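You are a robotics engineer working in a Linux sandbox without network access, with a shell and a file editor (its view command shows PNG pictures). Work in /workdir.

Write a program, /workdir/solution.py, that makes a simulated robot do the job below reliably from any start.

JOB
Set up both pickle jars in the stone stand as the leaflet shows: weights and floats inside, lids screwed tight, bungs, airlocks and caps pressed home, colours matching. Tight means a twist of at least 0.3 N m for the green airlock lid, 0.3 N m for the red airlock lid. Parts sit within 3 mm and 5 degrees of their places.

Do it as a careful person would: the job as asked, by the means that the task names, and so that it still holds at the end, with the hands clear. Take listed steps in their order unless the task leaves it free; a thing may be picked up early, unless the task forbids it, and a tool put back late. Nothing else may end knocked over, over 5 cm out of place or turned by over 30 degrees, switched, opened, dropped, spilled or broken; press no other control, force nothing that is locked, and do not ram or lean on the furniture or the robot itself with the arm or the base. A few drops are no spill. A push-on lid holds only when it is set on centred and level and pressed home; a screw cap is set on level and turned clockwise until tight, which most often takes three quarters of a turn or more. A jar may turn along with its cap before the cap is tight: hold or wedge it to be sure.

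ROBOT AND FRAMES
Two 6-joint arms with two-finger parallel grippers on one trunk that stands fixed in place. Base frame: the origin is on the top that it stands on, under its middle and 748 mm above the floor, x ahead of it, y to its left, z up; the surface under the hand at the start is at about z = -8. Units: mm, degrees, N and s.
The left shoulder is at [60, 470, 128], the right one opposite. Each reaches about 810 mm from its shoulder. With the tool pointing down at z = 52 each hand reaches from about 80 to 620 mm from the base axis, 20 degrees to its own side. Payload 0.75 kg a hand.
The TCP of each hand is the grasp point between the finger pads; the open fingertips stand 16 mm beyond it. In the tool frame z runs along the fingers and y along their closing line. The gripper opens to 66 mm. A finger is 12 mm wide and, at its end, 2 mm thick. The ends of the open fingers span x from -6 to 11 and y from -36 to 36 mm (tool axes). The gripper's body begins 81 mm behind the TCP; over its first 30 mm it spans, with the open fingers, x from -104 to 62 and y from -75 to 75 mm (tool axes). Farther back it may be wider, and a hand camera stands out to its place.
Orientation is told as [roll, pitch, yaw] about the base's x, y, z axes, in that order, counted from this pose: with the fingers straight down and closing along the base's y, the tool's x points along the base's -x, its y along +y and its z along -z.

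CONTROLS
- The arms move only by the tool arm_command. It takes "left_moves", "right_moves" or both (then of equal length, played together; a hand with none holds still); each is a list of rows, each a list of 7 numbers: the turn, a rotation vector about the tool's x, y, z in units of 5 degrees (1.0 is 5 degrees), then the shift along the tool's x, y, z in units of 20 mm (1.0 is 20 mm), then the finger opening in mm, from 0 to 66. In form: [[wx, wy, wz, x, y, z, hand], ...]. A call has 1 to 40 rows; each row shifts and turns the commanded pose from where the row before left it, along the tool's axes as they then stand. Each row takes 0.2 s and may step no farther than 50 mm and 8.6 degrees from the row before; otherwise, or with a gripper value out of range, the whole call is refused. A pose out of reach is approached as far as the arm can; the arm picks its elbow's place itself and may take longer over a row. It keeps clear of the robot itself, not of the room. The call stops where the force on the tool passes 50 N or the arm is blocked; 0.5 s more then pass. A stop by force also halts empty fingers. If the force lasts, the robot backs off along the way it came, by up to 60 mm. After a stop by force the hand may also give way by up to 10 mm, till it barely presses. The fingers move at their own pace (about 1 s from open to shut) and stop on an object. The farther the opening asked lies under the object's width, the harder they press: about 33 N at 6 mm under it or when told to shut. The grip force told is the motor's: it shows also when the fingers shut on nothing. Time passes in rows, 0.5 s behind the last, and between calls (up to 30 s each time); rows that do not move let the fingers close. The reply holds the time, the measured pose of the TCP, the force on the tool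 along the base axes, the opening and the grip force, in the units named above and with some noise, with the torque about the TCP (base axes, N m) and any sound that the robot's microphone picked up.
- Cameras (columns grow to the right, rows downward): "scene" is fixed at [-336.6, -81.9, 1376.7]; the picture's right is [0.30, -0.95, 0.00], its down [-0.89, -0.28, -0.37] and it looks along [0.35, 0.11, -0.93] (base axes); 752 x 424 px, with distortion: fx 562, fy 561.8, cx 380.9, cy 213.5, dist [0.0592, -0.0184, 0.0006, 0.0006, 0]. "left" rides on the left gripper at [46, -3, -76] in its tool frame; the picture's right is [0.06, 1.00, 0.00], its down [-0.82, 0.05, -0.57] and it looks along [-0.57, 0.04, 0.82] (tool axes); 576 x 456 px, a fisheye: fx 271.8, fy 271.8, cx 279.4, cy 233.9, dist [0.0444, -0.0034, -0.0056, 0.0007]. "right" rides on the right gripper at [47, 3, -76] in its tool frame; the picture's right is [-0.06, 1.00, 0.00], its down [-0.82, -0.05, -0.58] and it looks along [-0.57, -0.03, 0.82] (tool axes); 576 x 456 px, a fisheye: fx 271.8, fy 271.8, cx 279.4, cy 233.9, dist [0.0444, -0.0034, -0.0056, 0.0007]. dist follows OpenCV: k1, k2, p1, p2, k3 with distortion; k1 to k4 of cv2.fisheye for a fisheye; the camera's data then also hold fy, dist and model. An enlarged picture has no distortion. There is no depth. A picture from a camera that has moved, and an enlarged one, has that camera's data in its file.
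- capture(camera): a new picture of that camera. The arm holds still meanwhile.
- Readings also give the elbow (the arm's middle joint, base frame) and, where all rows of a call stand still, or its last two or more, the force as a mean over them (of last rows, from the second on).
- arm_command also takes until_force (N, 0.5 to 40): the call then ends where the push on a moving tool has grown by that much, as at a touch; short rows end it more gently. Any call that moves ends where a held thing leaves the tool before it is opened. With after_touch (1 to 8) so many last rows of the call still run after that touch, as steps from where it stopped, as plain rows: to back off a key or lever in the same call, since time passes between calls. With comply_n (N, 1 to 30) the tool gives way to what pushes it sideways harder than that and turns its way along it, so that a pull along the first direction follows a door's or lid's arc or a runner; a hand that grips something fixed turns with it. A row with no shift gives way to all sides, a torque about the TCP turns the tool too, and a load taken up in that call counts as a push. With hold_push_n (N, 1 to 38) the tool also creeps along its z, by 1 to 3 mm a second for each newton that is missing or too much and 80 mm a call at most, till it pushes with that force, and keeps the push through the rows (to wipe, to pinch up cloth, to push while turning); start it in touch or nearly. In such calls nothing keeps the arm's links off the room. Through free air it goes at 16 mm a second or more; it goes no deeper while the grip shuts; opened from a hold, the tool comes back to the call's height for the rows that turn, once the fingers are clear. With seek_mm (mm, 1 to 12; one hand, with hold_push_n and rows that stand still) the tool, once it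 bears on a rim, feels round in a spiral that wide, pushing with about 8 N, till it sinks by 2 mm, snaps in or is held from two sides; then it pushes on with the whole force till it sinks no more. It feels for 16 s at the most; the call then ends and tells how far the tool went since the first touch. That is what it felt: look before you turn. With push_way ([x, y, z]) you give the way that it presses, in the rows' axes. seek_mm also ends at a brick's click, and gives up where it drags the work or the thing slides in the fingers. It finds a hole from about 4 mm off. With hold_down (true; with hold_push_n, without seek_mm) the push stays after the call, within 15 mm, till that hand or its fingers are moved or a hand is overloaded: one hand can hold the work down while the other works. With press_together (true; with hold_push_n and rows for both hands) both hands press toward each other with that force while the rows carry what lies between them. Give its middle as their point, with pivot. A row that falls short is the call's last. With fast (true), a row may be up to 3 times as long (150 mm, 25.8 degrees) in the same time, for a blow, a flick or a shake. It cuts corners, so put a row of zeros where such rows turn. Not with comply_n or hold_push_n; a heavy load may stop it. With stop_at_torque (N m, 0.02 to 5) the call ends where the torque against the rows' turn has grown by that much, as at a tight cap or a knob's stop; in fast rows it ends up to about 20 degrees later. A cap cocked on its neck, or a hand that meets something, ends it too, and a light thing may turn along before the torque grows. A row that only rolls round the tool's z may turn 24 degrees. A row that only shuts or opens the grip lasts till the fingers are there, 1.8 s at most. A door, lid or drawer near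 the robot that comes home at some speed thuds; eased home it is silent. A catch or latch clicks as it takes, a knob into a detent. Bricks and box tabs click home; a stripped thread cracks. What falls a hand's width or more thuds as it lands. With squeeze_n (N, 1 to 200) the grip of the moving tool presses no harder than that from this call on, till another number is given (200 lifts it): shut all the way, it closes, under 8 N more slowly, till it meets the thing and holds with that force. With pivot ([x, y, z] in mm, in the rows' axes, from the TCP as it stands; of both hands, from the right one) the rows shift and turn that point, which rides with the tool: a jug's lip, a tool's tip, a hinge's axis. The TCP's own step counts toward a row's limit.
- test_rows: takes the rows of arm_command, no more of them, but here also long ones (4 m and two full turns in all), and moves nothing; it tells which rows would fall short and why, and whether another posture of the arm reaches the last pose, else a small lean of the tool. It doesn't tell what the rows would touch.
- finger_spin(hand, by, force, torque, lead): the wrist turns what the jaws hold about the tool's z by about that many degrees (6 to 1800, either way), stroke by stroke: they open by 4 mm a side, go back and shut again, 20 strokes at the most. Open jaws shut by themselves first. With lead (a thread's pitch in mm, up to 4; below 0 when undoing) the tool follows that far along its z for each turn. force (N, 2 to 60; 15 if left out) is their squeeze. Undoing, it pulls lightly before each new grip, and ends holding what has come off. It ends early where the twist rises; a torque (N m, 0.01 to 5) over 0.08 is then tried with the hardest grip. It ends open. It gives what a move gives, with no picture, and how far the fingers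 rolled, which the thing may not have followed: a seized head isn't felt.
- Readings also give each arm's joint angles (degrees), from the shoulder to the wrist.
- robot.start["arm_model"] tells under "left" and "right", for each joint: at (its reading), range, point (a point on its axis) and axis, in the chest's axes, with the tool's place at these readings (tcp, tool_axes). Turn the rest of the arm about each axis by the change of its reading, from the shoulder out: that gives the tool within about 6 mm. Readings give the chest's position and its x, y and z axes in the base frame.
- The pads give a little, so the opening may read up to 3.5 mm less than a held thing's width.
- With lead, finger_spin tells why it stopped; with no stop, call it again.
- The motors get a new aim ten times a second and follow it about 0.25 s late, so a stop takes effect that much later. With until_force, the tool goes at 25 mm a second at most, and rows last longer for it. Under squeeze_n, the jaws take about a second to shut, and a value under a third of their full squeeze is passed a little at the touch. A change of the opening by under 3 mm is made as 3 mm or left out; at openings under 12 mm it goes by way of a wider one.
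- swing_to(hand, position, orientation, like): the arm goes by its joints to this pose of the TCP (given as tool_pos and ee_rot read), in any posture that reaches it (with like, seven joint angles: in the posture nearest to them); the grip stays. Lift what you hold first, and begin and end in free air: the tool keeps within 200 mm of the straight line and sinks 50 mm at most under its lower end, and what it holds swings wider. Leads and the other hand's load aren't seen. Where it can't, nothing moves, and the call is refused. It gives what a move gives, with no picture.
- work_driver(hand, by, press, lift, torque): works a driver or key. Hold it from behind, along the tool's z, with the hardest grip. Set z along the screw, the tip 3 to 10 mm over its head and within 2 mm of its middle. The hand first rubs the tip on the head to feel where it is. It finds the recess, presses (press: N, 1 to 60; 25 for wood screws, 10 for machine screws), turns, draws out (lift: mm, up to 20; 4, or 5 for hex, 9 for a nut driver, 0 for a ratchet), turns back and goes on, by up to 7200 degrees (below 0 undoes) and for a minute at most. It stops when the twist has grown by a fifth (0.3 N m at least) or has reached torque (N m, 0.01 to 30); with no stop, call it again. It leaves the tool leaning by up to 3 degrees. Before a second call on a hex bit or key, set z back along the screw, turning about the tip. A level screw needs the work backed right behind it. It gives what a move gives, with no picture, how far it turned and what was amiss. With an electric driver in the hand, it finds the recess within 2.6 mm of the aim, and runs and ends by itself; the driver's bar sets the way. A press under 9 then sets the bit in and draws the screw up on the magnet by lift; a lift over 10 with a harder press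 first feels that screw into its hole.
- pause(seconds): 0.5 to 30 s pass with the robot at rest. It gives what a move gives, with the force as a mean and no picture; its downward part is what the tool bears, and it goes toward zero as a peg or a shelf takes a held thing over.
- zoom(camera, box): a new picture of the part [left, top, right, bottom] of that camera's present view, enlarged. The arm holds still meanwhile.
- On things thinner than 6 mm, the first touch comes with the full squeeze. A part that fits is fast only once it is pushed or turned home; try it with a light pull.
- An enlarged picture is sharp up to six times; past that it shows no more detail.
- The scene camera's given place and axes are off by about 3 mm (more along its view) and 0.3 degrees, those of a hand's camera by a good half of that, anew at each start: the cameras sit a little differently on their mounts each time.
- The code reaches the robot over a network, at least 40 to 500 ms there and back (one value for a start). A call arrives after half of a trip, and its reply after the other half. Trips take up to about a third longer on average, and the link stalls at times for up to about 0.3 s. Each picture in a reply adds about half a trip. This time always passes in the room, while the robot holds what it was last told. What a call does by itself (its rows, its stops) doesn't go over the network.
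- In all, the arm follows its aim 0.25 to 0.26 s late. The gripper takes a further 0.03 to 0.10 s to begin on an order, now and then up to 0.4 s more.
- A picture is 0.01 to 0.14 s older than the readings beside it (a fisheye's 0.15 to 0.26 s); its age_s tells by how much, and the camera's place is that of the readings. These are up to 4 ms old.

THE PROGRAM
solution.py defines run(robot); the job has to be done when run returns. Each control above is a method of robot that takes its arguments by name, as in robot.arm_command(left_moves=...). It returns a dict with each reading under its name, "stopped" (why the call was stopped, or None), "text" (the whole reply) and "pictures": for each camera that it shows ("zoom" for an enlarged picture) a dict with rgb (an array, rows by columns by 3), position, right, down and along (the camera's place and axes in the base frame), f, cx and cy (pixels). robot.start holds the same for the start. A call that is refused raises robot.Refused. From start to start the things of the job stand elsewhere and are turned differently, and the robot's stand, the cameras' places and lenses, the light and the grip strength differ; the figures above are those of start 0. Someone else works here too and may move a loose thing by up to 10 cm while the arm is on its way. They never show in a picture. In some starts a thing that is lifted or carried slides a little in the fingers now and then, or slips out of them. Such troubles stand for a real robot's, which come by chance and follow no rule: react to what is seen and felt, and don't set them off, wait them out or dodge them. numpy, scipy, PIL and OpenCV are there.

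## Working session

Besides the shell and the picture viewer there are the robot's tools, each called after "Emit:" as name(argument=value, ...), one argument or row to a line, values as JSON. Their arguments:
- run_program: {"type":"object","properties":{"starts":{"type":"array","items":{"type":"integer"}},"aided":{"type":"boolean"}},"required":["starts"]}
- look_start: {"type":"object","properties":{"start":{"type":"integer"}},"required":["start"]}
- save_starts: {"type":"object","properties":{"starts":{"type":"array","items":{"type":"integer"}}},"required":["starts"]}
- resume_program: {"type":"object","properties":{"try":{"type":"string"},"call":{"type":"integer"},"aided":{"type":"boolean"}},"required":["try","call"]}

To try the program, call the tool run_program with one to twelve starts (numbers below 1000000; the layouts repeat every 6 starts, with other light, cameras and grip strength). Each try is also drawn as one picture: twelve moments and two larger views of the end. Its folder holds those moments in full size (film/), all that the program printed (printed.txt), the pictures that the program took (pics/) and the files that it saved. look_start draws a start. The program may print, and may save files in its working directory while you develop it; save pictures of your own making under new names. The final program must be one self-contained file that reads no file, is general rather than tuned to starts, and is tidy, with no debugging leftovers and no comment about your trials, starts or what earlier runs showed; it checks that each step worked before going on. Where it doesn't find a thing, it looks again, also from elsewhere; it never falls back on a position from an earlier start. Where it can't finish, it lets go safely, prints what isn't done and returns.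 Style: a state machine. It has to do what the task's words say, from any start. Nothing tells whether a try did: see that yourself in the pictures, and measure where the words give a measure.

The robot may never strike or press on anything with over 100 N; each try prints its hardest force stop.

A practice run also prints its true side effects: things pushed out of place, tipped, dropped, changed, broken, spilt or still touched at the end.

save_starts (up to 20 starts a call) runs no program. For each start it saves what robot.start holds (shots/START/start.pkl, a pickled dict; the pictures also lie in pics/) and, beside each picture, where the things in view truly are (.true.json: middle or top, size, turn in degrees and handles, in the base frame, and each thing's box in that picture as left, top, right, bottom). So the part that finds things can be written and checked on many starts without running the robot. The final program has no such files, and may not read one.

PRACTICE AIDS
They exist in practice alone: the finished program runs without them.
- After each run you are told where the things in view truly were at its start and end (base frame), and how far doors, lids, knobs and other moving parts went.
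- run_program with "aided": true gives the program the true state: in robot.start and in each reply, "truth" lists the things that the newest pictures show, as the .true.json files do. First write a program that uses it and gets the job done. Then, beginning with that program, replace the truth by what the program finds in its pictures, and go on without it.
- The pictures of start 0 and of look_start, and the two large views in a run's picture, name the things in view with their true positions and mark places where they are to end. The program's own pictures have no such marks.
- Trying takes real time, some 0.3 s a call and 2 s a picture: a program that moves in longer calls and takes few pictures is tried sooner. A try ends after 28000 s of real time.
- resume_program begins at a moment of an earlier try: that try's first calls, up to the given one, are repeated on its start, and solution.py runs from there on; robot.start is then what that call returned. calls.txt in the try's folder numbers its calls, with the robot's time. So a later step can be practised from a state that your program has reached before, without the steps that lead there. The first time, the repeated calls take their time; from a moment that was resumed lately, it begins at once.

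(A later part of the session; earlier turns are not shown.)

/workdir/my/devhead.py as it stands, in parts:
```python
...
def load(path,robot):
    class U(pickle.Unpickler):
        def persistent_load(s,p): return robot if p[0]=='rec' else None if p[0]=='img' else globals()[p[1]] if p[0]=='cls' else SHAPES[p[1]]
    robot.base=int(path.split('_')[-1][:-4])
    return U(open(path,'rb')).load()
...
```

```bash
cd /workdir && cat my/devhead.py my/full.py my/n.sh my/tr.py my/ed.py; ls runs | tail -20
```

```text
# ======== DEV ========
import pickle, time as _time, traceback
np.set_printoptions(suppress=True,linewidth=200,precision=2)
class Rec:
    def __init__(s,robot): s._r=robot; s.start=robot.start; s.Refused=robot.Refused; s.log=[('start',{},robot.start)]; s.n=0; s.last=robot.start; s.truth={}; s._t(robot.start)
    def _t(s,r):
        for t in r.get('truth') or []:
            if 'size' in t: s.truth[(t['name'],t['centre'][1]>0 if t['name'] in('pickle weight','airlock float') else None)]=t
    def __getattr__(s,name):
        if name.startswith('__'): raise AttributeError(name)
        def f(**kw):
            r=getattr(s._r,name)(**kw); s.n+=1; s._t(r)
            if 'clock' in r: s.last=r
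            c=dict(r); c['pictures']={k:{a:b for a,b in p.items() if a!='rgb'} for k,p in r.get('pictures',{}).items()}
            s.log.append((name,kw,c)); return r
        return f
    def save(s): pickle.dump(s.log,open('log.pkl','wb'))
_F=None
def note(*a):
    global _F
    if _F is None: _F=open('notes.txt','w')
    print(*a,file=_F,flush=True)
def run(robot):
    r=Rec(robot)
    try: main(r)
    except Exception: print(traceback.format_exc()[-1500:])
    finally: r.save()
class _P(pickle.Pickler):
    def persistent_id(s,o):
        if isinstance(o,Rec): return ('rec',)
        if isinstance(o,type) and globals().get(o.__name__) is o: return ('cls',o.__name__)
        if isinstance(o,Shape): return ('shape',[k for k in SHAPES if SHAPES[k] is o][0])
        if isinstance(o,np.ndarray) and o.ndim==3 and o.shape[0]>300: return ('img',)
def dump(obj,robot,tag):
    with open(f'state_{robot.n+robot.base}.pkl','wb') as f: _P(f).dump(obj)
    note('== call',robot.n+robot.base,tag,'t',robot.last['clock'])
def load(path,robot):
    class U(pickle.Unpickler):
        def persistent_load(s,p): return robot if p[0]=='rec' else None if p[0]=='img' else globals()[p[1]] if p[0]=='cls' else SHAPES[p[1]]
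    robot.base=int(path.split('_')[-1][:-4])
    return U(open(path,'rb')).load()
Rec.base=0
def tname(t):
    if t.kind=='stand': return ('jar stand',None)
    if t.kind in('weight','float'): return ({'weight':'pickle weight','float':'airlock float'}[t.kind],t.colour=='green')
    return (t.colour+' '+{'jar':{'green':'tomato jar','red':'pepper jar'}[t.colour],'lid':'airlock lid','cap':'airlock cap'}.get(t.kind,t.kind),None)
def tru(robot,t):
    u=robot.truth.get(tname(t))
    return np.full(5,np.nan) if u is None else np.array([*u['centre'],u.get('yaw',0),u.get('tilt',0)],float)
def draw(w,v,things,name):
    im=np.clip(v.rgb[:,:,::-1],0,255).astype(np.uint8).copy()
    for t in things:
        if t.anchor is None: continue
        f=Fit(v,t.shape,w.in_camera(v,t,w.belief.x),np.eye(6),w.screens(v,t))
        for u in v.project(carry(f.pose,f.points)): cv2.circle(im,tuple(u.round().astype(int)),1,(255,0,255) if t.holder is None else (255,255,0),-1)
    cv2.imwrite(name+'.jpg',im)
RESUME=None; STOP=None
import os
if os.path.exists('/workdir/my/resume.txt'): exec(open('/workdir/my/resume.txt').read())
def main(robot):
    N=lambda:robot.n+robot.base
    obs=World.observe; log=[]
    def observe(w,v,t,slack=None):
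        f=w.match(v,t)[2] if slack is not None else None; r=obs(w,v,t,slack)
        if slack is not None: log.append(f'{t.kind}:{str(r)[0]}'+(f' {f.support:.2f}/{f.share:.2f} s{f.surprise:.1f}'+(f' c{f.colour_share(t.looks):.1f}' if not r else '') if f else ''))
        w.lastview=v; return r
    World.observe=observe
    lk=Job.look
    def look(j,*a,**k):
        log.clear(); r=lk(j,*a,**k); note('  look',N(),*log); v=j.world.__dict__.pop('lastview'); draw(j.world,v,j.world.in_view(v),f'v{N():03d}_{j.part.kind}'); return r
    Job.look=look
    snd=Arm.send
    def send(a,aims,rest,**o):
        r=snd(a,aims,rest,**o); j=J[0]; s=''
        if j.part is not None and j.part.anchor is not None and j.stand.anchor is not None and a is j.arm:
            P=j.in_socket()
            if np.linalg.norm(P[:2,3])<12 and j.part.holder: s=f'sock {(j.socket()[:3,:3]@P[:3,3]).round(1)} tilt {tilt_of(P):.1f}'
        note('    mv',N(),a.side[0],len(aims)-1,s or a.pose[:3,3].round(1),f'yaw {yaw_of(a.pose):.0f} F',a.force.round(),f'T {a.torque[2]:.2f} op {a.opening}',tru(robot,j.part) if j.part is not None and j.part.colour and robot.truth else '',robot.last.get('heard') or '',(r or '')[:70]); return r
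    Arm.send=send
    if RESUME: job,name=load(RESUME,robot); state=getattr(job,name)
    else: job=Job(robot); state=job.survey
    J=[job]
    while state is not None:
        job.world.__dict__.pop('lastview',None)
        dump((job,state.__name__),robot,f'{state.__name__} {job.part}')
        if STOP and STOP(job,state.__name__): break
        if state.__name__=='next_part' and job.part in (job.kit.done if job.kit else []): note('## placed',job.part,job.in_socket()[:3,3].round(1),f'tilt {tilt_of(job.in_socket()):.1f} setbacks {job.setbacks}')
        n=job.setbacks; state=job.advance(state)
        if job.setbacks>n: note('## SETBACK',N())
#!/bin/bash
# n.sh run from to
awk -v a=$2 -v b=$3 '{n=($1=="==")?$3:$2; if ($1=="##") n=p; p=n; if (n+0>=a && n+0<=b) print}' /workdir/runs/$1/notes.txt | sed 's/  */ /g; s/\[ /[/g; s/ \]/]/g; s/\. / /g; s/\.\]/]/g; s/^ mv //' | cut -c1-${4:-170}
import pickle,sys
L=pickle.load(open(f'/workdir/runs/{sys.argv[1]}/log.pkl','rb')); base=int(sys.argv[5]) if len(sys.argv)>5 else 0
for i in range(int(sys.argv[2]),int(sys.argv[3])+1):
    r=L[i-base][2]; print(i,r.get('clock'),r.get('heard') or '',' | '.join(f"{t['name'][:9]} {' '.join(str(int(c)) for c in t['centre'])} y{t.get('yaw'):.0f} t{t.get('tilt')}" for t in r.get('truth',[]) if any(k in t['name'] for k in sys.argv[4].split(','))))
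class Ed:
    def __init__(s,f): s.f='/workdir/src/'+f; s.s=open(s.f).read()
    def rep(s,a,b):
        assert s.s.count(a)==1,(s.s.count(a),a); s.s=s.s.replace(a,b); s.save()
    def span(s,a,b,new):
        i=s.s.index(a); j=s.s.index(b,i); s.s=s.s[:i]+new+s.s[j:]; s.save()
    def save(s): open(s.f,'w').write(s.s)
013_start0
014_start0
015_start1
015_start12
015_start2
015_start3
015_start4
015_start5
016_start0
016_start5
017_start0
017_start1
017_start2
017_start3
017_start4
017_start5
018_start3
019_start2
020_start2
021_start2
```

```bash
cd /workdir && grep -n "== call" runs/017_start4/notes.txt | awk '{print $3,$4,$5,$6,$8}' | tr '\n' ';' | cut -c1-3000; echo; my/n.sh 017_start4 120 225 130
```

```text
0 survey None t ;16 next_part None t ;16 approach green jar 48.1;20 pick green jar 53.7;24 bring green jar 62.2;28 insert green jar 67.8;36 fasten green jar 79.8;36 release green jar 79.8;38 check green jar 85.6;39 next_part green jar 85.6;40 approach red jar 90.2;44 pick red jar 95.7;47 bring red jar 103.1;51 insert red jar 110.0;63 fasten red jar 127.5;63 release red jar 127.5;65 check red jar 133.4;66 next_part red jar 133.4;67 approach green weight 137.8;71 pick green weight 143.9;77 bring green weight 154.2;81 insert green weight 161.3;87 fasten green weight 170.1;87 release green weight 170.1;89 check green weight 174.5;90 next_part green weight 174.5;91 approach red weight 179.2;95 pick red weight 185.2;99 bring red weight 192.4;103 insert red weight 199.3;111 fasten red weight 211.6;111 release red weight 211.6;113 check red weight 215.8;114 next_part red weight 215.8;115 approach green lid 220.0;119 pick green lid 226.3;123 bring green lid 234.0;128 insert green lid 249.1;133 fasten green lid 256.4;133 screw green lid 256.4;144 tighten green lid 312.9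;147 release green lid 317.5;149 check green lid 321.2;150 next_part green lid 321.2;151 approach red lid 325.6;153 recover red lid 329.2;154 search red lid 331.9;158 approach red lid 338.7;162 pick red lid 345.2;168 bring red lid 355.8;172 insert red lid 362.7;184 fasten red lid 379.8;184 screw red lid 379.8;196 tighten red lid 436.4;206 screw red lid 452.3;207 tighten red lid 455.7;217 release red lid 470.7;219 check red lid 474.1;220 next_part red lid 474.1;221 approach green bung 479.2;225 pick green bung 485.4;231 bring green bung 496.5;235 insert green bung 503.1;243 fasten green bung 514.5;243 press green bung 514.5;250 release green bung 525.6;252 check green bung 529.6;253 next_part green bung 529.6;254 approach red bung 534.0;258 pick red bung 540.1;263 bring red bung 550.0;267 insert red bung 556.7;280 fasten red bung 574.9;280 press red bung 574.9;287 release red bung 585.4;289 check red bung 588.7;290 next_part red bung 588.7;291 approach green airlock 592.6;295 pick green airlock 597.3;299 bring green airlock 605.4;303 insert green airlock 612.9;310 fasten green airlock 623.1;310 press green airlock 623.1;317 release green airlock 633.8;319 check green airlock 638.1;320 next_part green airlock 638.1;321 approach red airlock 642.6;325 pick red airlock 647.2;331 bring red airlock 658.0;335 insert red airlock 665.3;346 fasten red airlock 680.6;346 press red airlock 680.6;354 release red airlock 693.3;356 check red airlock 696.6;357 next_part red airlock 696.6;358 approach green float 700.7;362 pick green float 706.8;368 bring green float 718.0;372 insert green float 725.7;383 fasten green float 741.7;383 release green float 741.7;385 check green float 745.8;386 next_part green float 745.8;387 approach red float 750.2;391 pick red float 756.3;396 bring red float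 766.1;400 insert red float 773.6;407 fasten red float 784.5;407 release red float 784.5;409 check red float 788.5;410 nex

120 l 4 [97.9 167.7 27.4] yaw -129 F [1 -1 3] T -0.02 op 66.0 [99 170 17 -85 0] 
121 l 2 [96.7 168.6 24.6] yaw -129 F [2 -0 4] T -0.03 op 66.0 [99 170 17 -85 0] 
122 l 0 [96.2 168.5 24.5] yaw -129 F [1 2 5] T -0.02 op 56.4 [98 171 17 -85 0] 
123 l 4 [96.1 169.4 60.7] yaw -129 F [1 0 -7] T 0.00 op 56.4 [98 171 53 -85 0] 
== call 123 bring green lid t 234.0
125 l 50 [165.2 55.3 188.4] yaw 80 F [-3 10 -4] T -0.03 op 56.4 [166 54 180 123 0] 
 look 126 jar:T 0.69/0.58 s1.1 lid:T 0.73/0.97 s0.7
127 l 4 sock [0.5 1.4 145.4] tilt 0.4 yaw 80 F [-2 10 -3] T 0.00 op 56.4 [162 31 164 123 1] 
 look 128 jar:T 0.75/0.37 s0.9 lid:T 0.71/0.98 s0.4
== call 128 insert green lid t 249.1
129 l 4 sock [-1 -1.9 136] tilt 1.2 yaw 80 F [-3 10 -2] T 0.00 op 56.4 [160 28 154 123 1] 
130 l 2 sock [0.7 -0 135.6] tilt 0.1 yaw 80 F [3 -13 2] T 0.05 op 56.4 [162 30 154 123 0] 
131 l 2 sock [0.9 0 129.4] tilt 0.2 yaw 80 F [-0 -2 4] T 0.00 op 56.4 [162 30 147 124 0] 
132 l 2 sock [1.7 -0.6 125.5] tilt 0.5 yaw 80 F [-1 -1 10] T -0.05 op 56.4 [163 30 143 124 1] 
 look 133 jar:T 0.79/0.37 s2.7 lid:T 0.75/0.97 s2.5
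== call 133 fasten green lid t 256.4
== call 133 screw green lid t 256.4
135 l 39 sock [0.9 0.8 122.6] tilt 0.1 yaw -130 F [2 -7 2] T 0.03 op 56.4 [162 30 141 -86 0] 
136 l 0 sock [0.8 0.9 122.6] tilt 0.1 yaw -130 F [1 -3 2] T 0.01 op 66.0 [161 30 141 -86 0] 
137 l 37 sock [-0.2 -0.2 121.7] tilt 0.1 yaw 80 F [3 -11 1] T -0.01 op 66.0 [161 30 141 -86 0] 
138 l 0 sock [-0.5 -0.1 121.8] tilt 0.1 yaw 80 F [2 -10 1] T 0.01 op 56.7 [161 30 141 -86 0] 
140 l 39 sock [0.9 1.3 119.6] tilt 0.2 yaw -130 F [0 -2 0] T 0.09 op 56.7 [161 30 139 64 0] 
141 l 0 sock [0.8 1.2 119.6] tilt 0.2 yaw -130 F [1 -3 -0] T 0.03 op 66.0 [161 30 139 64 0] 
142 l 37 sock [-0.7 0.1 119.8] tilt 0.3 yaw 80 F [3 -10 2] T 0.01 op 66.0 [161 30 139 64 0] 
143 l 0 sock [-0.6 0.5 119.5] tilt 0.3 yaw 80 F [2 -5 1] T -0.03 op 56.7 [161 30 139 65 0] 
144 l 39 sock [1.1 1.2 118.3] tilt 0.4 yaw -39 F [1 -2 -1] T -0.03 op 56.7 [162 30 137 -55 0] stopped in row 23 (left hand): the t
== call 144 tighten green lid t 312.9
145 l 2 sock [0.9 1 118.2] tilt 0.3 yaw -42 F [0 -3 15] T 0.35 op 56.7 [162 30 137 -57 0] 
146 l 2 sock [1.1 1.1 118.3] tilt 0.4 yaw -43 F [-1 2 13] T 0.54 op 56.7 [162 30 137 -58 0] 
147 l 1 sock [1.2 1.1 118.3] tilt 0.4 yaw -43 F [-1 4 6] T 0.10 op 56.7 [162 30 137 -58 1] 
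== call 147 release green lid t 317.5
148 l 0 [162.7 28.6 144.2] yaw -43 F [1 -2 1] T 0.02 op 66.0 [161 30 137 -58 0] 
149 l 5 [162.2 27.7 192.2] yaw -43 F [-0 0 -5] T 0.02 op 66.0 [161 30 137 -58 0] 
== call 149 check green lid t 321.2
 look 150 lid:T 0.83/1.00 s1.1
== call 150 next_part green lid t 321.2
## placed green lid [-0.1 0.2 119] tilt 0.2 setbacks 0
151 l 12 [169.2 328.5 201.7] yaw -90 F [4 -6 3] T 0.03 op 66.0 [161 30 137 -58 0] 
== call 151 approach red lid t 325.6
152 r 13 [93.5 -197.9 97.4] yaw 130 F [0 0 3] T 0.05 op 66.0 [123 -211 17 -91 0] 
 look 153 lid:F 0.07/1.00 s1.0 c0.0
## SETBACK 153
== call 153 recover red lid t 329.2
154 r 4 [93.5 -198.1 138.1] yaw 130 F [0 0 -4] T 0.00 op 66.0 [181 -237 17 -91 0] 
== call 154 search red lid t 331.9
155 r 14 [130.1 -245.1 274.3] yaw 90 F [1 6 4] T -0.03 op 66.0 [181 -237 17 -91 0] 
157 r 5 [129.5 -150.1 253.2] yaw 90 F [2 5 3] T 0.02 op 66.0 [181 -237 17 -91 0] 
== call 158 approach red lid t 338.7
159 r 10 [178.3 -234.8 91.8] yaw 90 F [0 1 4] T 0.02 op 66.0 [181 -237 17 -91 0] 
 look 160 lid:T 0.84/1.00 s0.6
161 r 3 [179.8 -235.6 53.1] yaw 90 F [0 1 3] T -0.01 op 66.0 [181 -237 17 -91 0] 
 look 162 lid:T 0.81/1.00 s0.7
== call 162 pick red lid t 345.2
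163 r 2 [179 -236.4 52.5] yaw 91 F [4 5 -2] T 0.00 op 66.0 [181 -237 17 -91 0] 
164 r 4 [177.9 -237.7 28.1] yaw 91 F [0 0 3] T 0.00 op 66.0 [181 -237 17 -91 0] 
165 r 2 [179.5 -234.4 26.6] yaw 91 F [-3 -5 0] T -0.02 op 66.0 [181 -237 17 -91 0] 
166 r 2 [178.5 -236 23.5] yaw 91 F [1 2 2] T 0.01 op 66.0 [181 -237 17 -91 0] 
167 r 0 [178.4 -236.1 23] yaw 91 F [0 -0 4] T -0.02 op 56.7 [180 -237 17 -91 0] 
168 r 4 [179.6 -235.6 59] yaw 91 F [-0 0 -7] T -0.01 op 56.7 [181 -236 52 -91 0] 
== call 168 bring red lid t 355.8
169 r 14 [157.4 -52 184.2] yaw 130 F [-2 -9 -4] T -0.04 op 56.7 [160 -54 177 -52 1] 
 look 170 jar:T 0.79/0.58 s1.4 lid:T 0.75/0.97 s1.0
171 r 3 sock [-1.2 -0.4 142.8] tilt 0.3 yaw 131 F [2 10 1] T 0.02 op 56.7 [173 -74 161 -51 0] 
 look 172 jar:T 0.73/0.37 s1.1 lid:T 0.73/0.98 s0.4
== call 172 insert red lid t 362.7
173 r 5 sock [1 -0.4 133.3] tilt 0.3 yaw 126 F [1 1 4] T 0.03 op 56.7 [175 -74 150 -56 0] 
174 r 2 sock [0.1 -0.1 133.9] tilt 0.2 yaw 126 F [1 5 -2] T 0.00 op 56.7 [174 -74 151 -56 0] 
175 r 2 sock [-0.2 -0 136.9] tilt 0.2 yaw 126 F [3 8 1] T -0.01 op 56.7 [174 -74 154 -55 0] 
176 r 1 sock [-0.2 -0.1 136.9] tilt 0.2 yaw 126 F [1 6 0] T -0.01 op 56.7 [174 -74 154 -55 0] 
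177 r 1 sock [0.1 0.2 136.9] tilt 0.3 yaw 126 F [2 8 0] T 0.03 op 56.7 [174 -74 154 -55 0] 
178 r 2 sock [0.3 0.4 129.7] tilt 0.1 yaw 126 F [-0 1 3] T 0.02 op 56.7 [175 -73 147 -55 0] 
179 r 2 sock [0.4 0.7 126] tilt 0.1 yaw 126 F [-1 2 11] T 0.01 op 56.7 [175 -73 143 -55 0] 
180 r 2 sock [0.2 0.4 126.1] tilt 0.2 yaw 126 F [2 10 3] T -0.02 op 56.7 [174 -74 143 -55 0] 
181 r 2 sock [0.1 0.4 125.9] tilt 0.4 yaw 126 F [0 6 16] T 0.01 op 56.7 [174 -74 143 -55 0] 
182 r 2 sock [0.1 0.5 125.9] tilt 0.4 yaw 126 F [0 5 16] T 0.00 op 56.7 [174 -73 143 -55 0] 
183 r 2 sock [0.1 0.5 125.9] tilt 0.4 yaw 126 F [-0 5 18] T -0.05 op 56.7 [174 -73 143 -55 0] 
 look 184 jar:T 0.82/0.37 s0.8 lid:T 0.75/0.98 s1.4
== call 184 fasten red lid t 379.8
== call 184 screw red lid t 379.8
186 r 39 sock [0.2 1 124] tilt 0.5 yaw -85 F [2 6 -0] T 0.07 op 56.7 [174 -74 141 94 0] 
187 r 0 sock [-0.2 -0.8 124] tilt 0.1 yaw -85 F [1 5 1] T -0.02 op 66.0 [174 -74 141 94 0] 
188 r 38 sock [1.8 -0.3 123.7] tilt 0.2 yaw 130 F [3 6 -1] T -0.01 op 66.0 [174 -74 141 94 0] 
189 r 1 sock [0 0.5 123.7] tilt 0.2 yaw 130 F [2 5 -1] T -0.01 op 66.0 [174 -74 141 94 0] 
190 r 0 sock [0.3 0.4 123.8] tilt 0.3 yaw 130 F [3 8 1] T 0.04 op 56.7 [174 -74 141 94 0] 
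192 r 40 sock [0.7 1.5 121.5] tilt 0.3 yaw -85 F [2 8 2] T 0.04 op 56.9 [175 -73 139 -121 0] 
193 r 0 sock [0.2 -1 121.5] tilt 0.4 yaw -85 F [1 2 -0] T -0.01 op 66.0 [175 -73 139 -121 0] 
194 r 38 sock [1.3 -0.7 122.2] tilt 0.3 yaw 130 F [3 9 1] T 0.01 op 66.0 [175 -73 139 -121 0] 
195 r 0 sock [1.5 -0.7 122.4] tilt 0.3 yaw 130 F [2 6 -0] T 0.04 op 56.7 [175 -74 139 -121 0] 
196 r 40 sock [1.5 -0.4 122.2] tilt 0.2 yaw 115 F [0 -1 1] T -0.06 op 56.7 [175 -73 138 -136 0] stopped in row 5 (right hand): the
== call 196 tighten red lid t 436.4
197 r 2 sock [1.2 -0.7 122] tilt 0.3 yaw 111 F [1 3 10] T 0.05 op 56.7 [175 -74 138 -140 0] 
198 r 2 sock [1.2 -0.9 122] tilt 0.3 yaw 108 F [0 -3 3] T 0.07 op 56.7 [175 -74 138 -143 0] 
199 r 2 sock [1 -0.9 122] tilt 0.2 yaw 105 F [2 2 4] T 0.04 op 56.7 [175 -74 138 -146 0] 
200 r 2 sock [0.7 -0.9 122] tilt 0.2 yaw 101 F [1 -2 2] T 0.06 op 56.7 [175 -74 138 -150 0] 
201 r 2 sock [0.6 -1 121.9] tilt 0.1 yaw 98 F [2 3 4] T 0.10 op 56.7 [175 -74 138 -153 0] 
202 r 2 sock [0.4 -0.9 121.9] tilt 0.2 yaw 95 F [2 3 4] T 0.10 op 56.7 [175 -74 138 -156 0] 
203 r 2 sock [0.5 -1 121.8] tilt 0.2 yaw 91 F [1 4 6] T 0.05 op 56.7 [175 -74 138 -160 0] 
204 r 2 sock [0.3 -1 121.8] tilt 0.1 yaw 88 F [-1 2 4] T 0.05 op 56.7 [175 -74 138 -163 0] 
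205 r 2 sock [0.2 -1 121.8] tilt 0.1 yaw 84 F [-0 1 3] T 0.08 op 56.7 [175 -74 138 -167 0] 
206 r 1 sock [0.2 -0.8 121.8] tilt 0.1 yaw 84 F [2 4 7] T 0.01 op 56.7 [175 -74 138 -167 0] 
== call 206 screw red lid t 452.3
207 r 31 sock [-0.6 0 121.2] tilt 0.3 yaw 31 F [-2 -2 0] T -0.03 op 56.7 [175 -73 137 140 0] stopped in row 12 (right hand): the t
== call 207 tighten red lid t 455.7
208 r 2 sock [-1.5 0.4 121] tilt 0.1 yaw 28 F [2 7 12] T 0.22 op 56.7 [175 -73 137 137 0] 
209 r 2 sock [-1.3 0.2 121] tilt 0.3 yaw 26 F [0 6 6] T 0.33 op 56.7 [175 -73 137 135 0] 
210 r 1 sock [-1.3 0.3 121] tilt 0.3 yaw 25 F [1 6 5] T 0.34 op 56.7 [175 -73 137 134 0] 
211 r 1 sock [-1.3 0.3 120.9] tilt 0.3 yaw 25 F [-0 7 9] T 0.35 op 56.7 [175 -73 137 134 0] 
212 r 1 sock [-1.3 0.3 120.9] tilt 0.3 yaw 25 F [1 6 9] T 0.39 op 56.7 [175 -73 137 134 0] 
213 r 1 sock [-1.3 0.3 120.9] tilt 0.3 yaw 25 F [-0 2 7] T 0.30 op 56.7 [175 -73 137 134 0] 
214 r 2 sock [-1.4 0.4 120.9] tilt 0.2 yaw 23 F [0 4 5] T 0.39 op 56.7 [175 -73 137 132 0] 
215 r 1 sock [-1.4 0.4 120.9] tilt 0.3 yaw 23 F [2 7 11] T 0.38 op 56.7 [175 -73 137 132 0] 
216 r 1 sock [-1.3 0.3 120.9] tilt 0.3 yaw 23 F [0 4 6] T 0.28 op 56.7 [175 -73 137 132 0] 
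217 r 1 sock [-1.4 0.4 120.9] tilt 0.3 yaw 23 F [0 3 5] T 0.02 op 56.7 [175 -73 137 132 0] 
== call 217 release red lid t 470.7
218 r 0 [173.5 -73.2 144] yaw 23 F [0 2 1] T -0.03 op 66.0 [175 -73 137 132 0] 
219 r 5 [173.2 -74.7 190.5] yaw 23 F [1 -0 -5] T 0.01 op 66.0 [175 -73 137 132 0] 
== call 219 check red lid t 474.1
 look 220 lid:T 0.82/1.00 s1.7
== call 220 next_part red lid t 474.1
## placed red lid [-0.2 0.2 120.6] tilt 0.2 setbacks 1
221 r 16 [171.8 -329.3 198.9] yaw 91 F [2 5 2] T -0.01 op 66.0 [175 -73 137 132 0] 
== call 221 approach green bung t 479.2
222 l 13 [20.9 156 90.8] yaw -90 F [-0 -0 3] T 0.01 op 45.0 [20 158 16 -85 0] 
 look 223 bung:T 0.97/1.00 s0.8
224 l 3 [19 156.5 50.8] yaw -90 F [0 -0 4] T -0.10 op 45.0 [20 158 16 -85 0] 
 look 225 bung:T 0.98/1.00 s0.6
== call 225 pick green bung t 485.4
```

```bash
cd /workdir && python3 -c "
import pickle
L=pickle.load(open('runs/017_start4/log.pkl','rb'))
for i in (146,147,217):
    for t in L[i][2].get('truth',[]):
        if 'lid' in t['name'] or 'size' not in t: print(i,t)
print(L[146][2]['text'][:1500])
"; ls runs/017_start4 | grep -v '^state\|^v[0-9]'
```

```text
146 {'name': 'green airlock lid', 'centre': [162.0, 30.0, 137.0], 'size': [58.0, 58.0, 22.0], 'yaw': -58.0, 'tilt': 0, 'foot_top_z': [126.0, 149.0]}
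146 {'name': 'red airlock lid', 'centre': [97.0, -199.0, 17.0], 'size': [58.0, 58.0, 22.0], 'yaw': -92.0, 'tilt': 0, 'foot_top_z': [6.0, 28.0]}
147 {'name': 'green airlock lid', 'centre': [162.0, 30.0, 137.0], 'size': [58.0, 58.0, 22.0], 'yaw': -58.0, 'tilt': 1, 'foot_top_z': [126.0, 149.0]}
147 {'name': 'red airlock lid', 'centre': [97.0, -199.0, 17.0], 'size': [58.0, 58.0, 22.0], 'yaw': -92.0, 'tilt': 0, 'foot_top_z': [6.0, 28.0]}
217 {'name': 'green airlock lid', 'centre': [161.0, 30.0, 137.0], 'size': [58.0, 58.0, 22.0], 'yaw': -58.0, 'tilt': 0, 'foot_top_z': [126.0, 148.0]}
217 {'name': 'red airlock lid', 'centre': [175.0, -73.0, 137.0], 'size': [58.0, 58.0, 22.0], 'yaw': 132.0, 'tilt': 0, 'foot_top_z': [126.0, 148.0]}
clock: 316.2
left_tool_pos: [163.0, 28.9, 145.5]
left_ee_rot: [-1.2, 0.1, -42.6]
left_contact_force: [-0.6, 2.1, 13.1]
left_mean force: [-1.13, 2.63, 13.07]
left_ft_torque: [0.79, -0.44, 0.54]
left_opening: 56.7
left_grasp_force: 33.1
left_joint angles: [76.4, 19.1, 0.0, 79.8, 1.1, 80.4, 33.6]
left_elbow: [95.9, 320.0, 392.1]
right_tool_pos: [167.2, -321.8, 200.1]
right_ee_rot: [1.2, -2.2, 90.6]
right_contact_force: [0.3, 2.3, 2.2]
right_mean force: [0.04, 1.62, 1.45]
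right_ft_torque: [-0.14, 0.03, -0.05]
right_opening: 20.8
right_grasp_force: 0.0
right_joint angles: [51.6, -34.4, 0.0, 126.2, 2.3, 87.3, -39.2]
right_elbow: [-15.0, -563.9, 408.9]
left joints allow a turn about the tool's z of: [200.0, -140.0]
chest position: [-0.0, -0.1, 128.1]
chest axes: [[1.0, 0.0, 0.0001], [0.0, 1.0, 0.0], [-0.0001, 0.0, 1.0]]
calls.txt
film
film.png
log.pkl
notes.txt
pics
printed.txt
solution.py
```

```bash
cd /workdir && cat > my/twist.py <<'E'
# torque reading against the lid's true turn relative to the jar
import pickle,sys,numpy as np
for run in sys.argv[1:]:
    L=pickle.load(open(f'/workdir/runs/{run}/log.pkl','rb'))
    for col,side in(('green','left'),('red','right')):
        tot=0;prev=None;out=[];on=False;jy=None;sy=None;s0=None;hy=None
        for i,(n,kw,r) in enumerate(L):
            T={t['name']:t for t in r.get('truth') or []}
            lid=T.get(col+' airlock lid'); jar=[t for k,t in T.items() if k.startswith(col) and k.endswith('jar')]
            if jar: jy=jar[0]['yaw']
            if 'jar stand' in T: sy=T['jar stand']['yaw']
            if lid is None or n!='arm_command' or side+'_moves' not in kw: continue
            if lid['centre'][2]>120 and abs(lid['centre'][1])<100:
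                rel=lid['yaw']-jy; h=r[side+'_joint angles'][6]
                if prev is not None and on:
                    d=(prev-rel+180)%360-180
                    if hy-h>150 and r[side+'_opening']<62: d%=360
                    tot+=d
                if not on and len(kw[side+'_moves'])<6 and r[side+'_contact_force'][2]>8: on=True; s0=sy
                prev=rel;hy=h
                if tot>440 and 50<r[side+'_opening']<62: out.append(f"{tot:.0f}:{r[side+'_ft_torque'][2]:.2f}"+(f"(s{sy-s0:.0f})" if abs(sy-s0)>0.6 else '')+('!' if r['stopped'] else ''))
        print(run,col,' '.join(out))
E
python3 my/twist.py 017_start{0,1,2,3,4,5}
```

```text
017_start0 green 
017_start0 red 
017_start1 green 527:-0.02! 527:0.21 531:0.32 534:0.29 538:0.38 540:0.38 540:0.42(s-2) 539:0.52(s-4) 539:0.05(s-4) 539:0.00(s-4) 539:-0.01(s-4) 539:0.03(s-4) 539:0.00(s-4) 540:0.05(s-4) 540:-0.03(s-4) 540:-0.02(s-4) 540:-0.02(s-4) 540:0.04(s-4) 540:-0.04(s-4) 539:-0.03(s-4) 539:0.00(s-4) 539:0.05(s-4)
017_start1 red 
017_start2 green 
017_start2 red 
017_start3 green 
017_start3 red 
017_start4 green 539:-0.03! 538:0.35 539:0.54 539:0.10 539:-0.06(s-1) 539:-0.10(s-1) 539:0.03(s-1) 539:-0.02(s-1) 539:0.00(s-1) 539:-0.07(s-1) 539:-0.03(s-1) 539:-0.03(s-1) 539:-0.01(s-1) 540:0.01(s-1) 540:-0.01(s-1) 540:0.04(s-1)
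017_start4 red 
017_start5 green 
017_start5 red 522:-0.01! 522:0.00 523:0.24 525:0.36 526:0.34 526:0.33 526:0.38 527:0.32 529:0.41 530:0.36 530:0.41 530:0.43 530:0.32 533:0.45 533:0.51 532:0.08 533:-0.03 533:0.00 533:0.02 533:-0.03 533:0.01 533:-0.02 533:-0.04 533:0.01 533:0.03 533:-0.04 533:0.00 533:0.04 533:0.00
```

```bash
cd /workdir && my/n.sh 017_start3 222 236 150; echo; cat runs/018_start3/printed.txt | cut -c1-200 | head -30; cat runs/018_start3/notes.txt | cut -c1-200 | head -30; sed -n '/^def main/,$p' runs/018_start3/solution.py | head -30
```

```text
223 r 41 sock [-2.5 1.5 122] tilt 0.2 yaw -90 F [5 9 5] T 0.05 op 56.3 [218 -68 137 -167 1] 
224 r 0 sock [-3.2 1.1 121.8] tilt 0.1 yaw -90 F [3 6 2] T -0.04 op 65.9 [220 -68 137 -167 0] 
225 r 39 sock [-1.2 0 122.8] tilt 0.4 yaw 130 F [3 7 -0] T 0.00 op 65.9 [220 -68 137 -167 0] 
226 r 0 sock [-1.2 0.1 122.8] tilt 0.4 yaw 130 F [5 10 1] T -0.05 op 56.6 [220 -68 137 -166 0] 
227 r 41 sock [-1.1 0.8 121.5] tilt 0.2 yaw 15 F [0 2 0] T -0.34 op 56.6 [221 -67 136 81 1] stopped in row 24 (right hand): the torque grew by the amo
== call 227 tighten red lid t 469.6
228 r 2 sock [-0.7 0.4 121.4] tilt 0.1 yaw 13 F [3 9 12] T 0.08 op 56.6 [221 -68 136 78 0] 
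229 r 2 sock [-0.7 0.8 121.5] tilt 0.0 yaw 11 F [2 9 12] T 0.28 op 56.6 [221 -67 136 77 1] 
230 r 2 sock [-1 0.9 121.5] tilt 0.0 yaw 11 F [4 7 10] T 0.55 op 56.6 [221 -67 136 76 1] 
231 r 1 sock [-1.2 1 121.5] tilt 0.1 yaw 11 F [1 3 4] T -0.07 op 56.6 [221 -67 136 76 1] 
== call 231 release red lid t 475.6
232 r 0 [223.4 -66.3 147.8] yaw 11 F [0 -2 0] T -0.04 op 65.9 [220 -64 136 77 1] 
233 r 5 [224.1 -67.7 190.3] yaw 12 F [1 0 -4] T 0.01 op 65.9 [365 -107 24 77 109] 
== call 233 check red lid t 478.8
 look 234 lid:F 0.10/1.00 s3.2 c0.2
235 r 3 [247 -62.3 204.9] yaw 13 F [-4 -8 -4] T -0.03 op 65.9 [385 -113 24 78 106] 
 look 236 lid:F 0.16/1.00 s0.8 c0.1
## SETBACK 236
== call 236 recover red lid t 481.3

 476.8  [-0.4, -2.5, 2.6] [0.2, 0.03, -0.03] 65.9 jar stand 233 -16 11 y-103 t0 | red peppe 220 -65 73 y-105 t1 | pickle we 220 -64 122 y-56 t1 | red airlo 220 -64 136 y77 t1
 478.6  [0.0, -2.4, 1.4] [0.14, -0.02, 0.02] 65.9 jar stand 233 -16 11 y-103 t0 | red peppe 220 -65 73 y-105 t1 | pickle we 220 -64 122 y-56 t1 | red airlo 220 -64 136 y77 t1
 479.9  [0.5, -2.3, 1.5] [0.13, -0.04, -0.02] 65.9 jar stand 233 -16 11 y-103 t0 | red peppe 220 -65 73 y-105 t1 | pickle we 220 -64 122 y-56 t1 | red airlo 220 -64 136 y77 t1
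 481.2  [0.3, -1.4, -0.1] [0.15, -0.04, 0.01] 65.9 jar stand 233 -16 11 y-103 t0 | red peppe 220 -65 73 y-105 t1 | pickle we 220 -64 122 y-56 t1 | red airlo 220 -64 136 y77 t1
 482.5  [1.3, -2.8, 0.7] [0.12, -0.02, 0.03] 65.9 jar stand 233 -16 11 y-103 t0 | red peppe 220 -65 73 y-105 t1 | pickle we 220 -64 122 y-56 t1 | red airlo 220 -64 136 y77 t1
 483.7  [0.9, -1.7, -0.2] [0.14, -0.03, -0.03] 65.9 jar stand 233 -16 11 y-103 t0 | red peppe 221 -65 73 y-105 t1 | pickle we 220 -64 122 y-56 t1 | red airlo 220 -64 136 y77 t1
up 485.2  [-1.4, -7.5, -6.7] [0.15, -0.15, -0.03] 65.9 jar stand 233 -16 11 y-103 t0 | red peppe 220 -67 72 y-104 t0 | pickle we 220 -67 121 y-55 t0 | red airlo 220 -67 136 y77 t0
up 486.2  [-2.5, -5.3, -3.1] [0.19, -0.13, -0.01] 65.9 jar stand 233 -16 11 y-103 t0 | red peppe 221 -67 72 y-103 t0 | pickle we 220 -67 121 y-54 t0 | red airlo 221 -67 136 y78 t0
up 487.2  [-2.9, -6.0, -4.2] [0.11, -0.11, -0.01] 65.9 jar stand 233 -16 11 y-103 t0 | red peppe 221 -67 72 y-103 t0 | pickle we 220 -67 121 y-54 t0 | red airlo 221 -67 136 y78 t0
up 488.2  [-2.6, -6.5, -4.2] [0.12, -0.11, 0.01] 65.9 jar stand 233 -16 11 y-103 t0 | red peppe 221 -67 72 y-103 t0 | pickle we 220 -67 121 y-54 t0 | red airlo 221 -67 136 y78 t0
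up 489.1  [-1.9, -5.3, -3.9] [0.14, -0.1, -0.03] 65.9 jar stand 233 -16 11 y-103 t0 | red peppe 221 -67 72 y-103 t0 | pickle we 220 -67 121 y-54 t0 | red airlo 221 -67 136 y78 t0
up 490.1  [-1.8, -5.0, -3.8] [0.18, -0.09, -0.02] 65.9 jar stand 233 -16 11 y-103 t0 | red peppe 221 -67 72 y-103 t0 | pickle we 220 -67 121 y-54 t0 | red airlo 221 -67 136 y78 t0
def main(robot):
    show(robot.start)
    robot.capture(camera='right')
    for k in range(5): show(robot.pause(seconds=0.5))
    robot.capture(camera='right')
    for k in range(6):
        show(robot.arm_command(right_moves=[[0,0,0,0,0,-0.35,66]]),'up')
    robot.capture(camera='right')cat: runs/018_start3/notes.txt: No such file or directory
```

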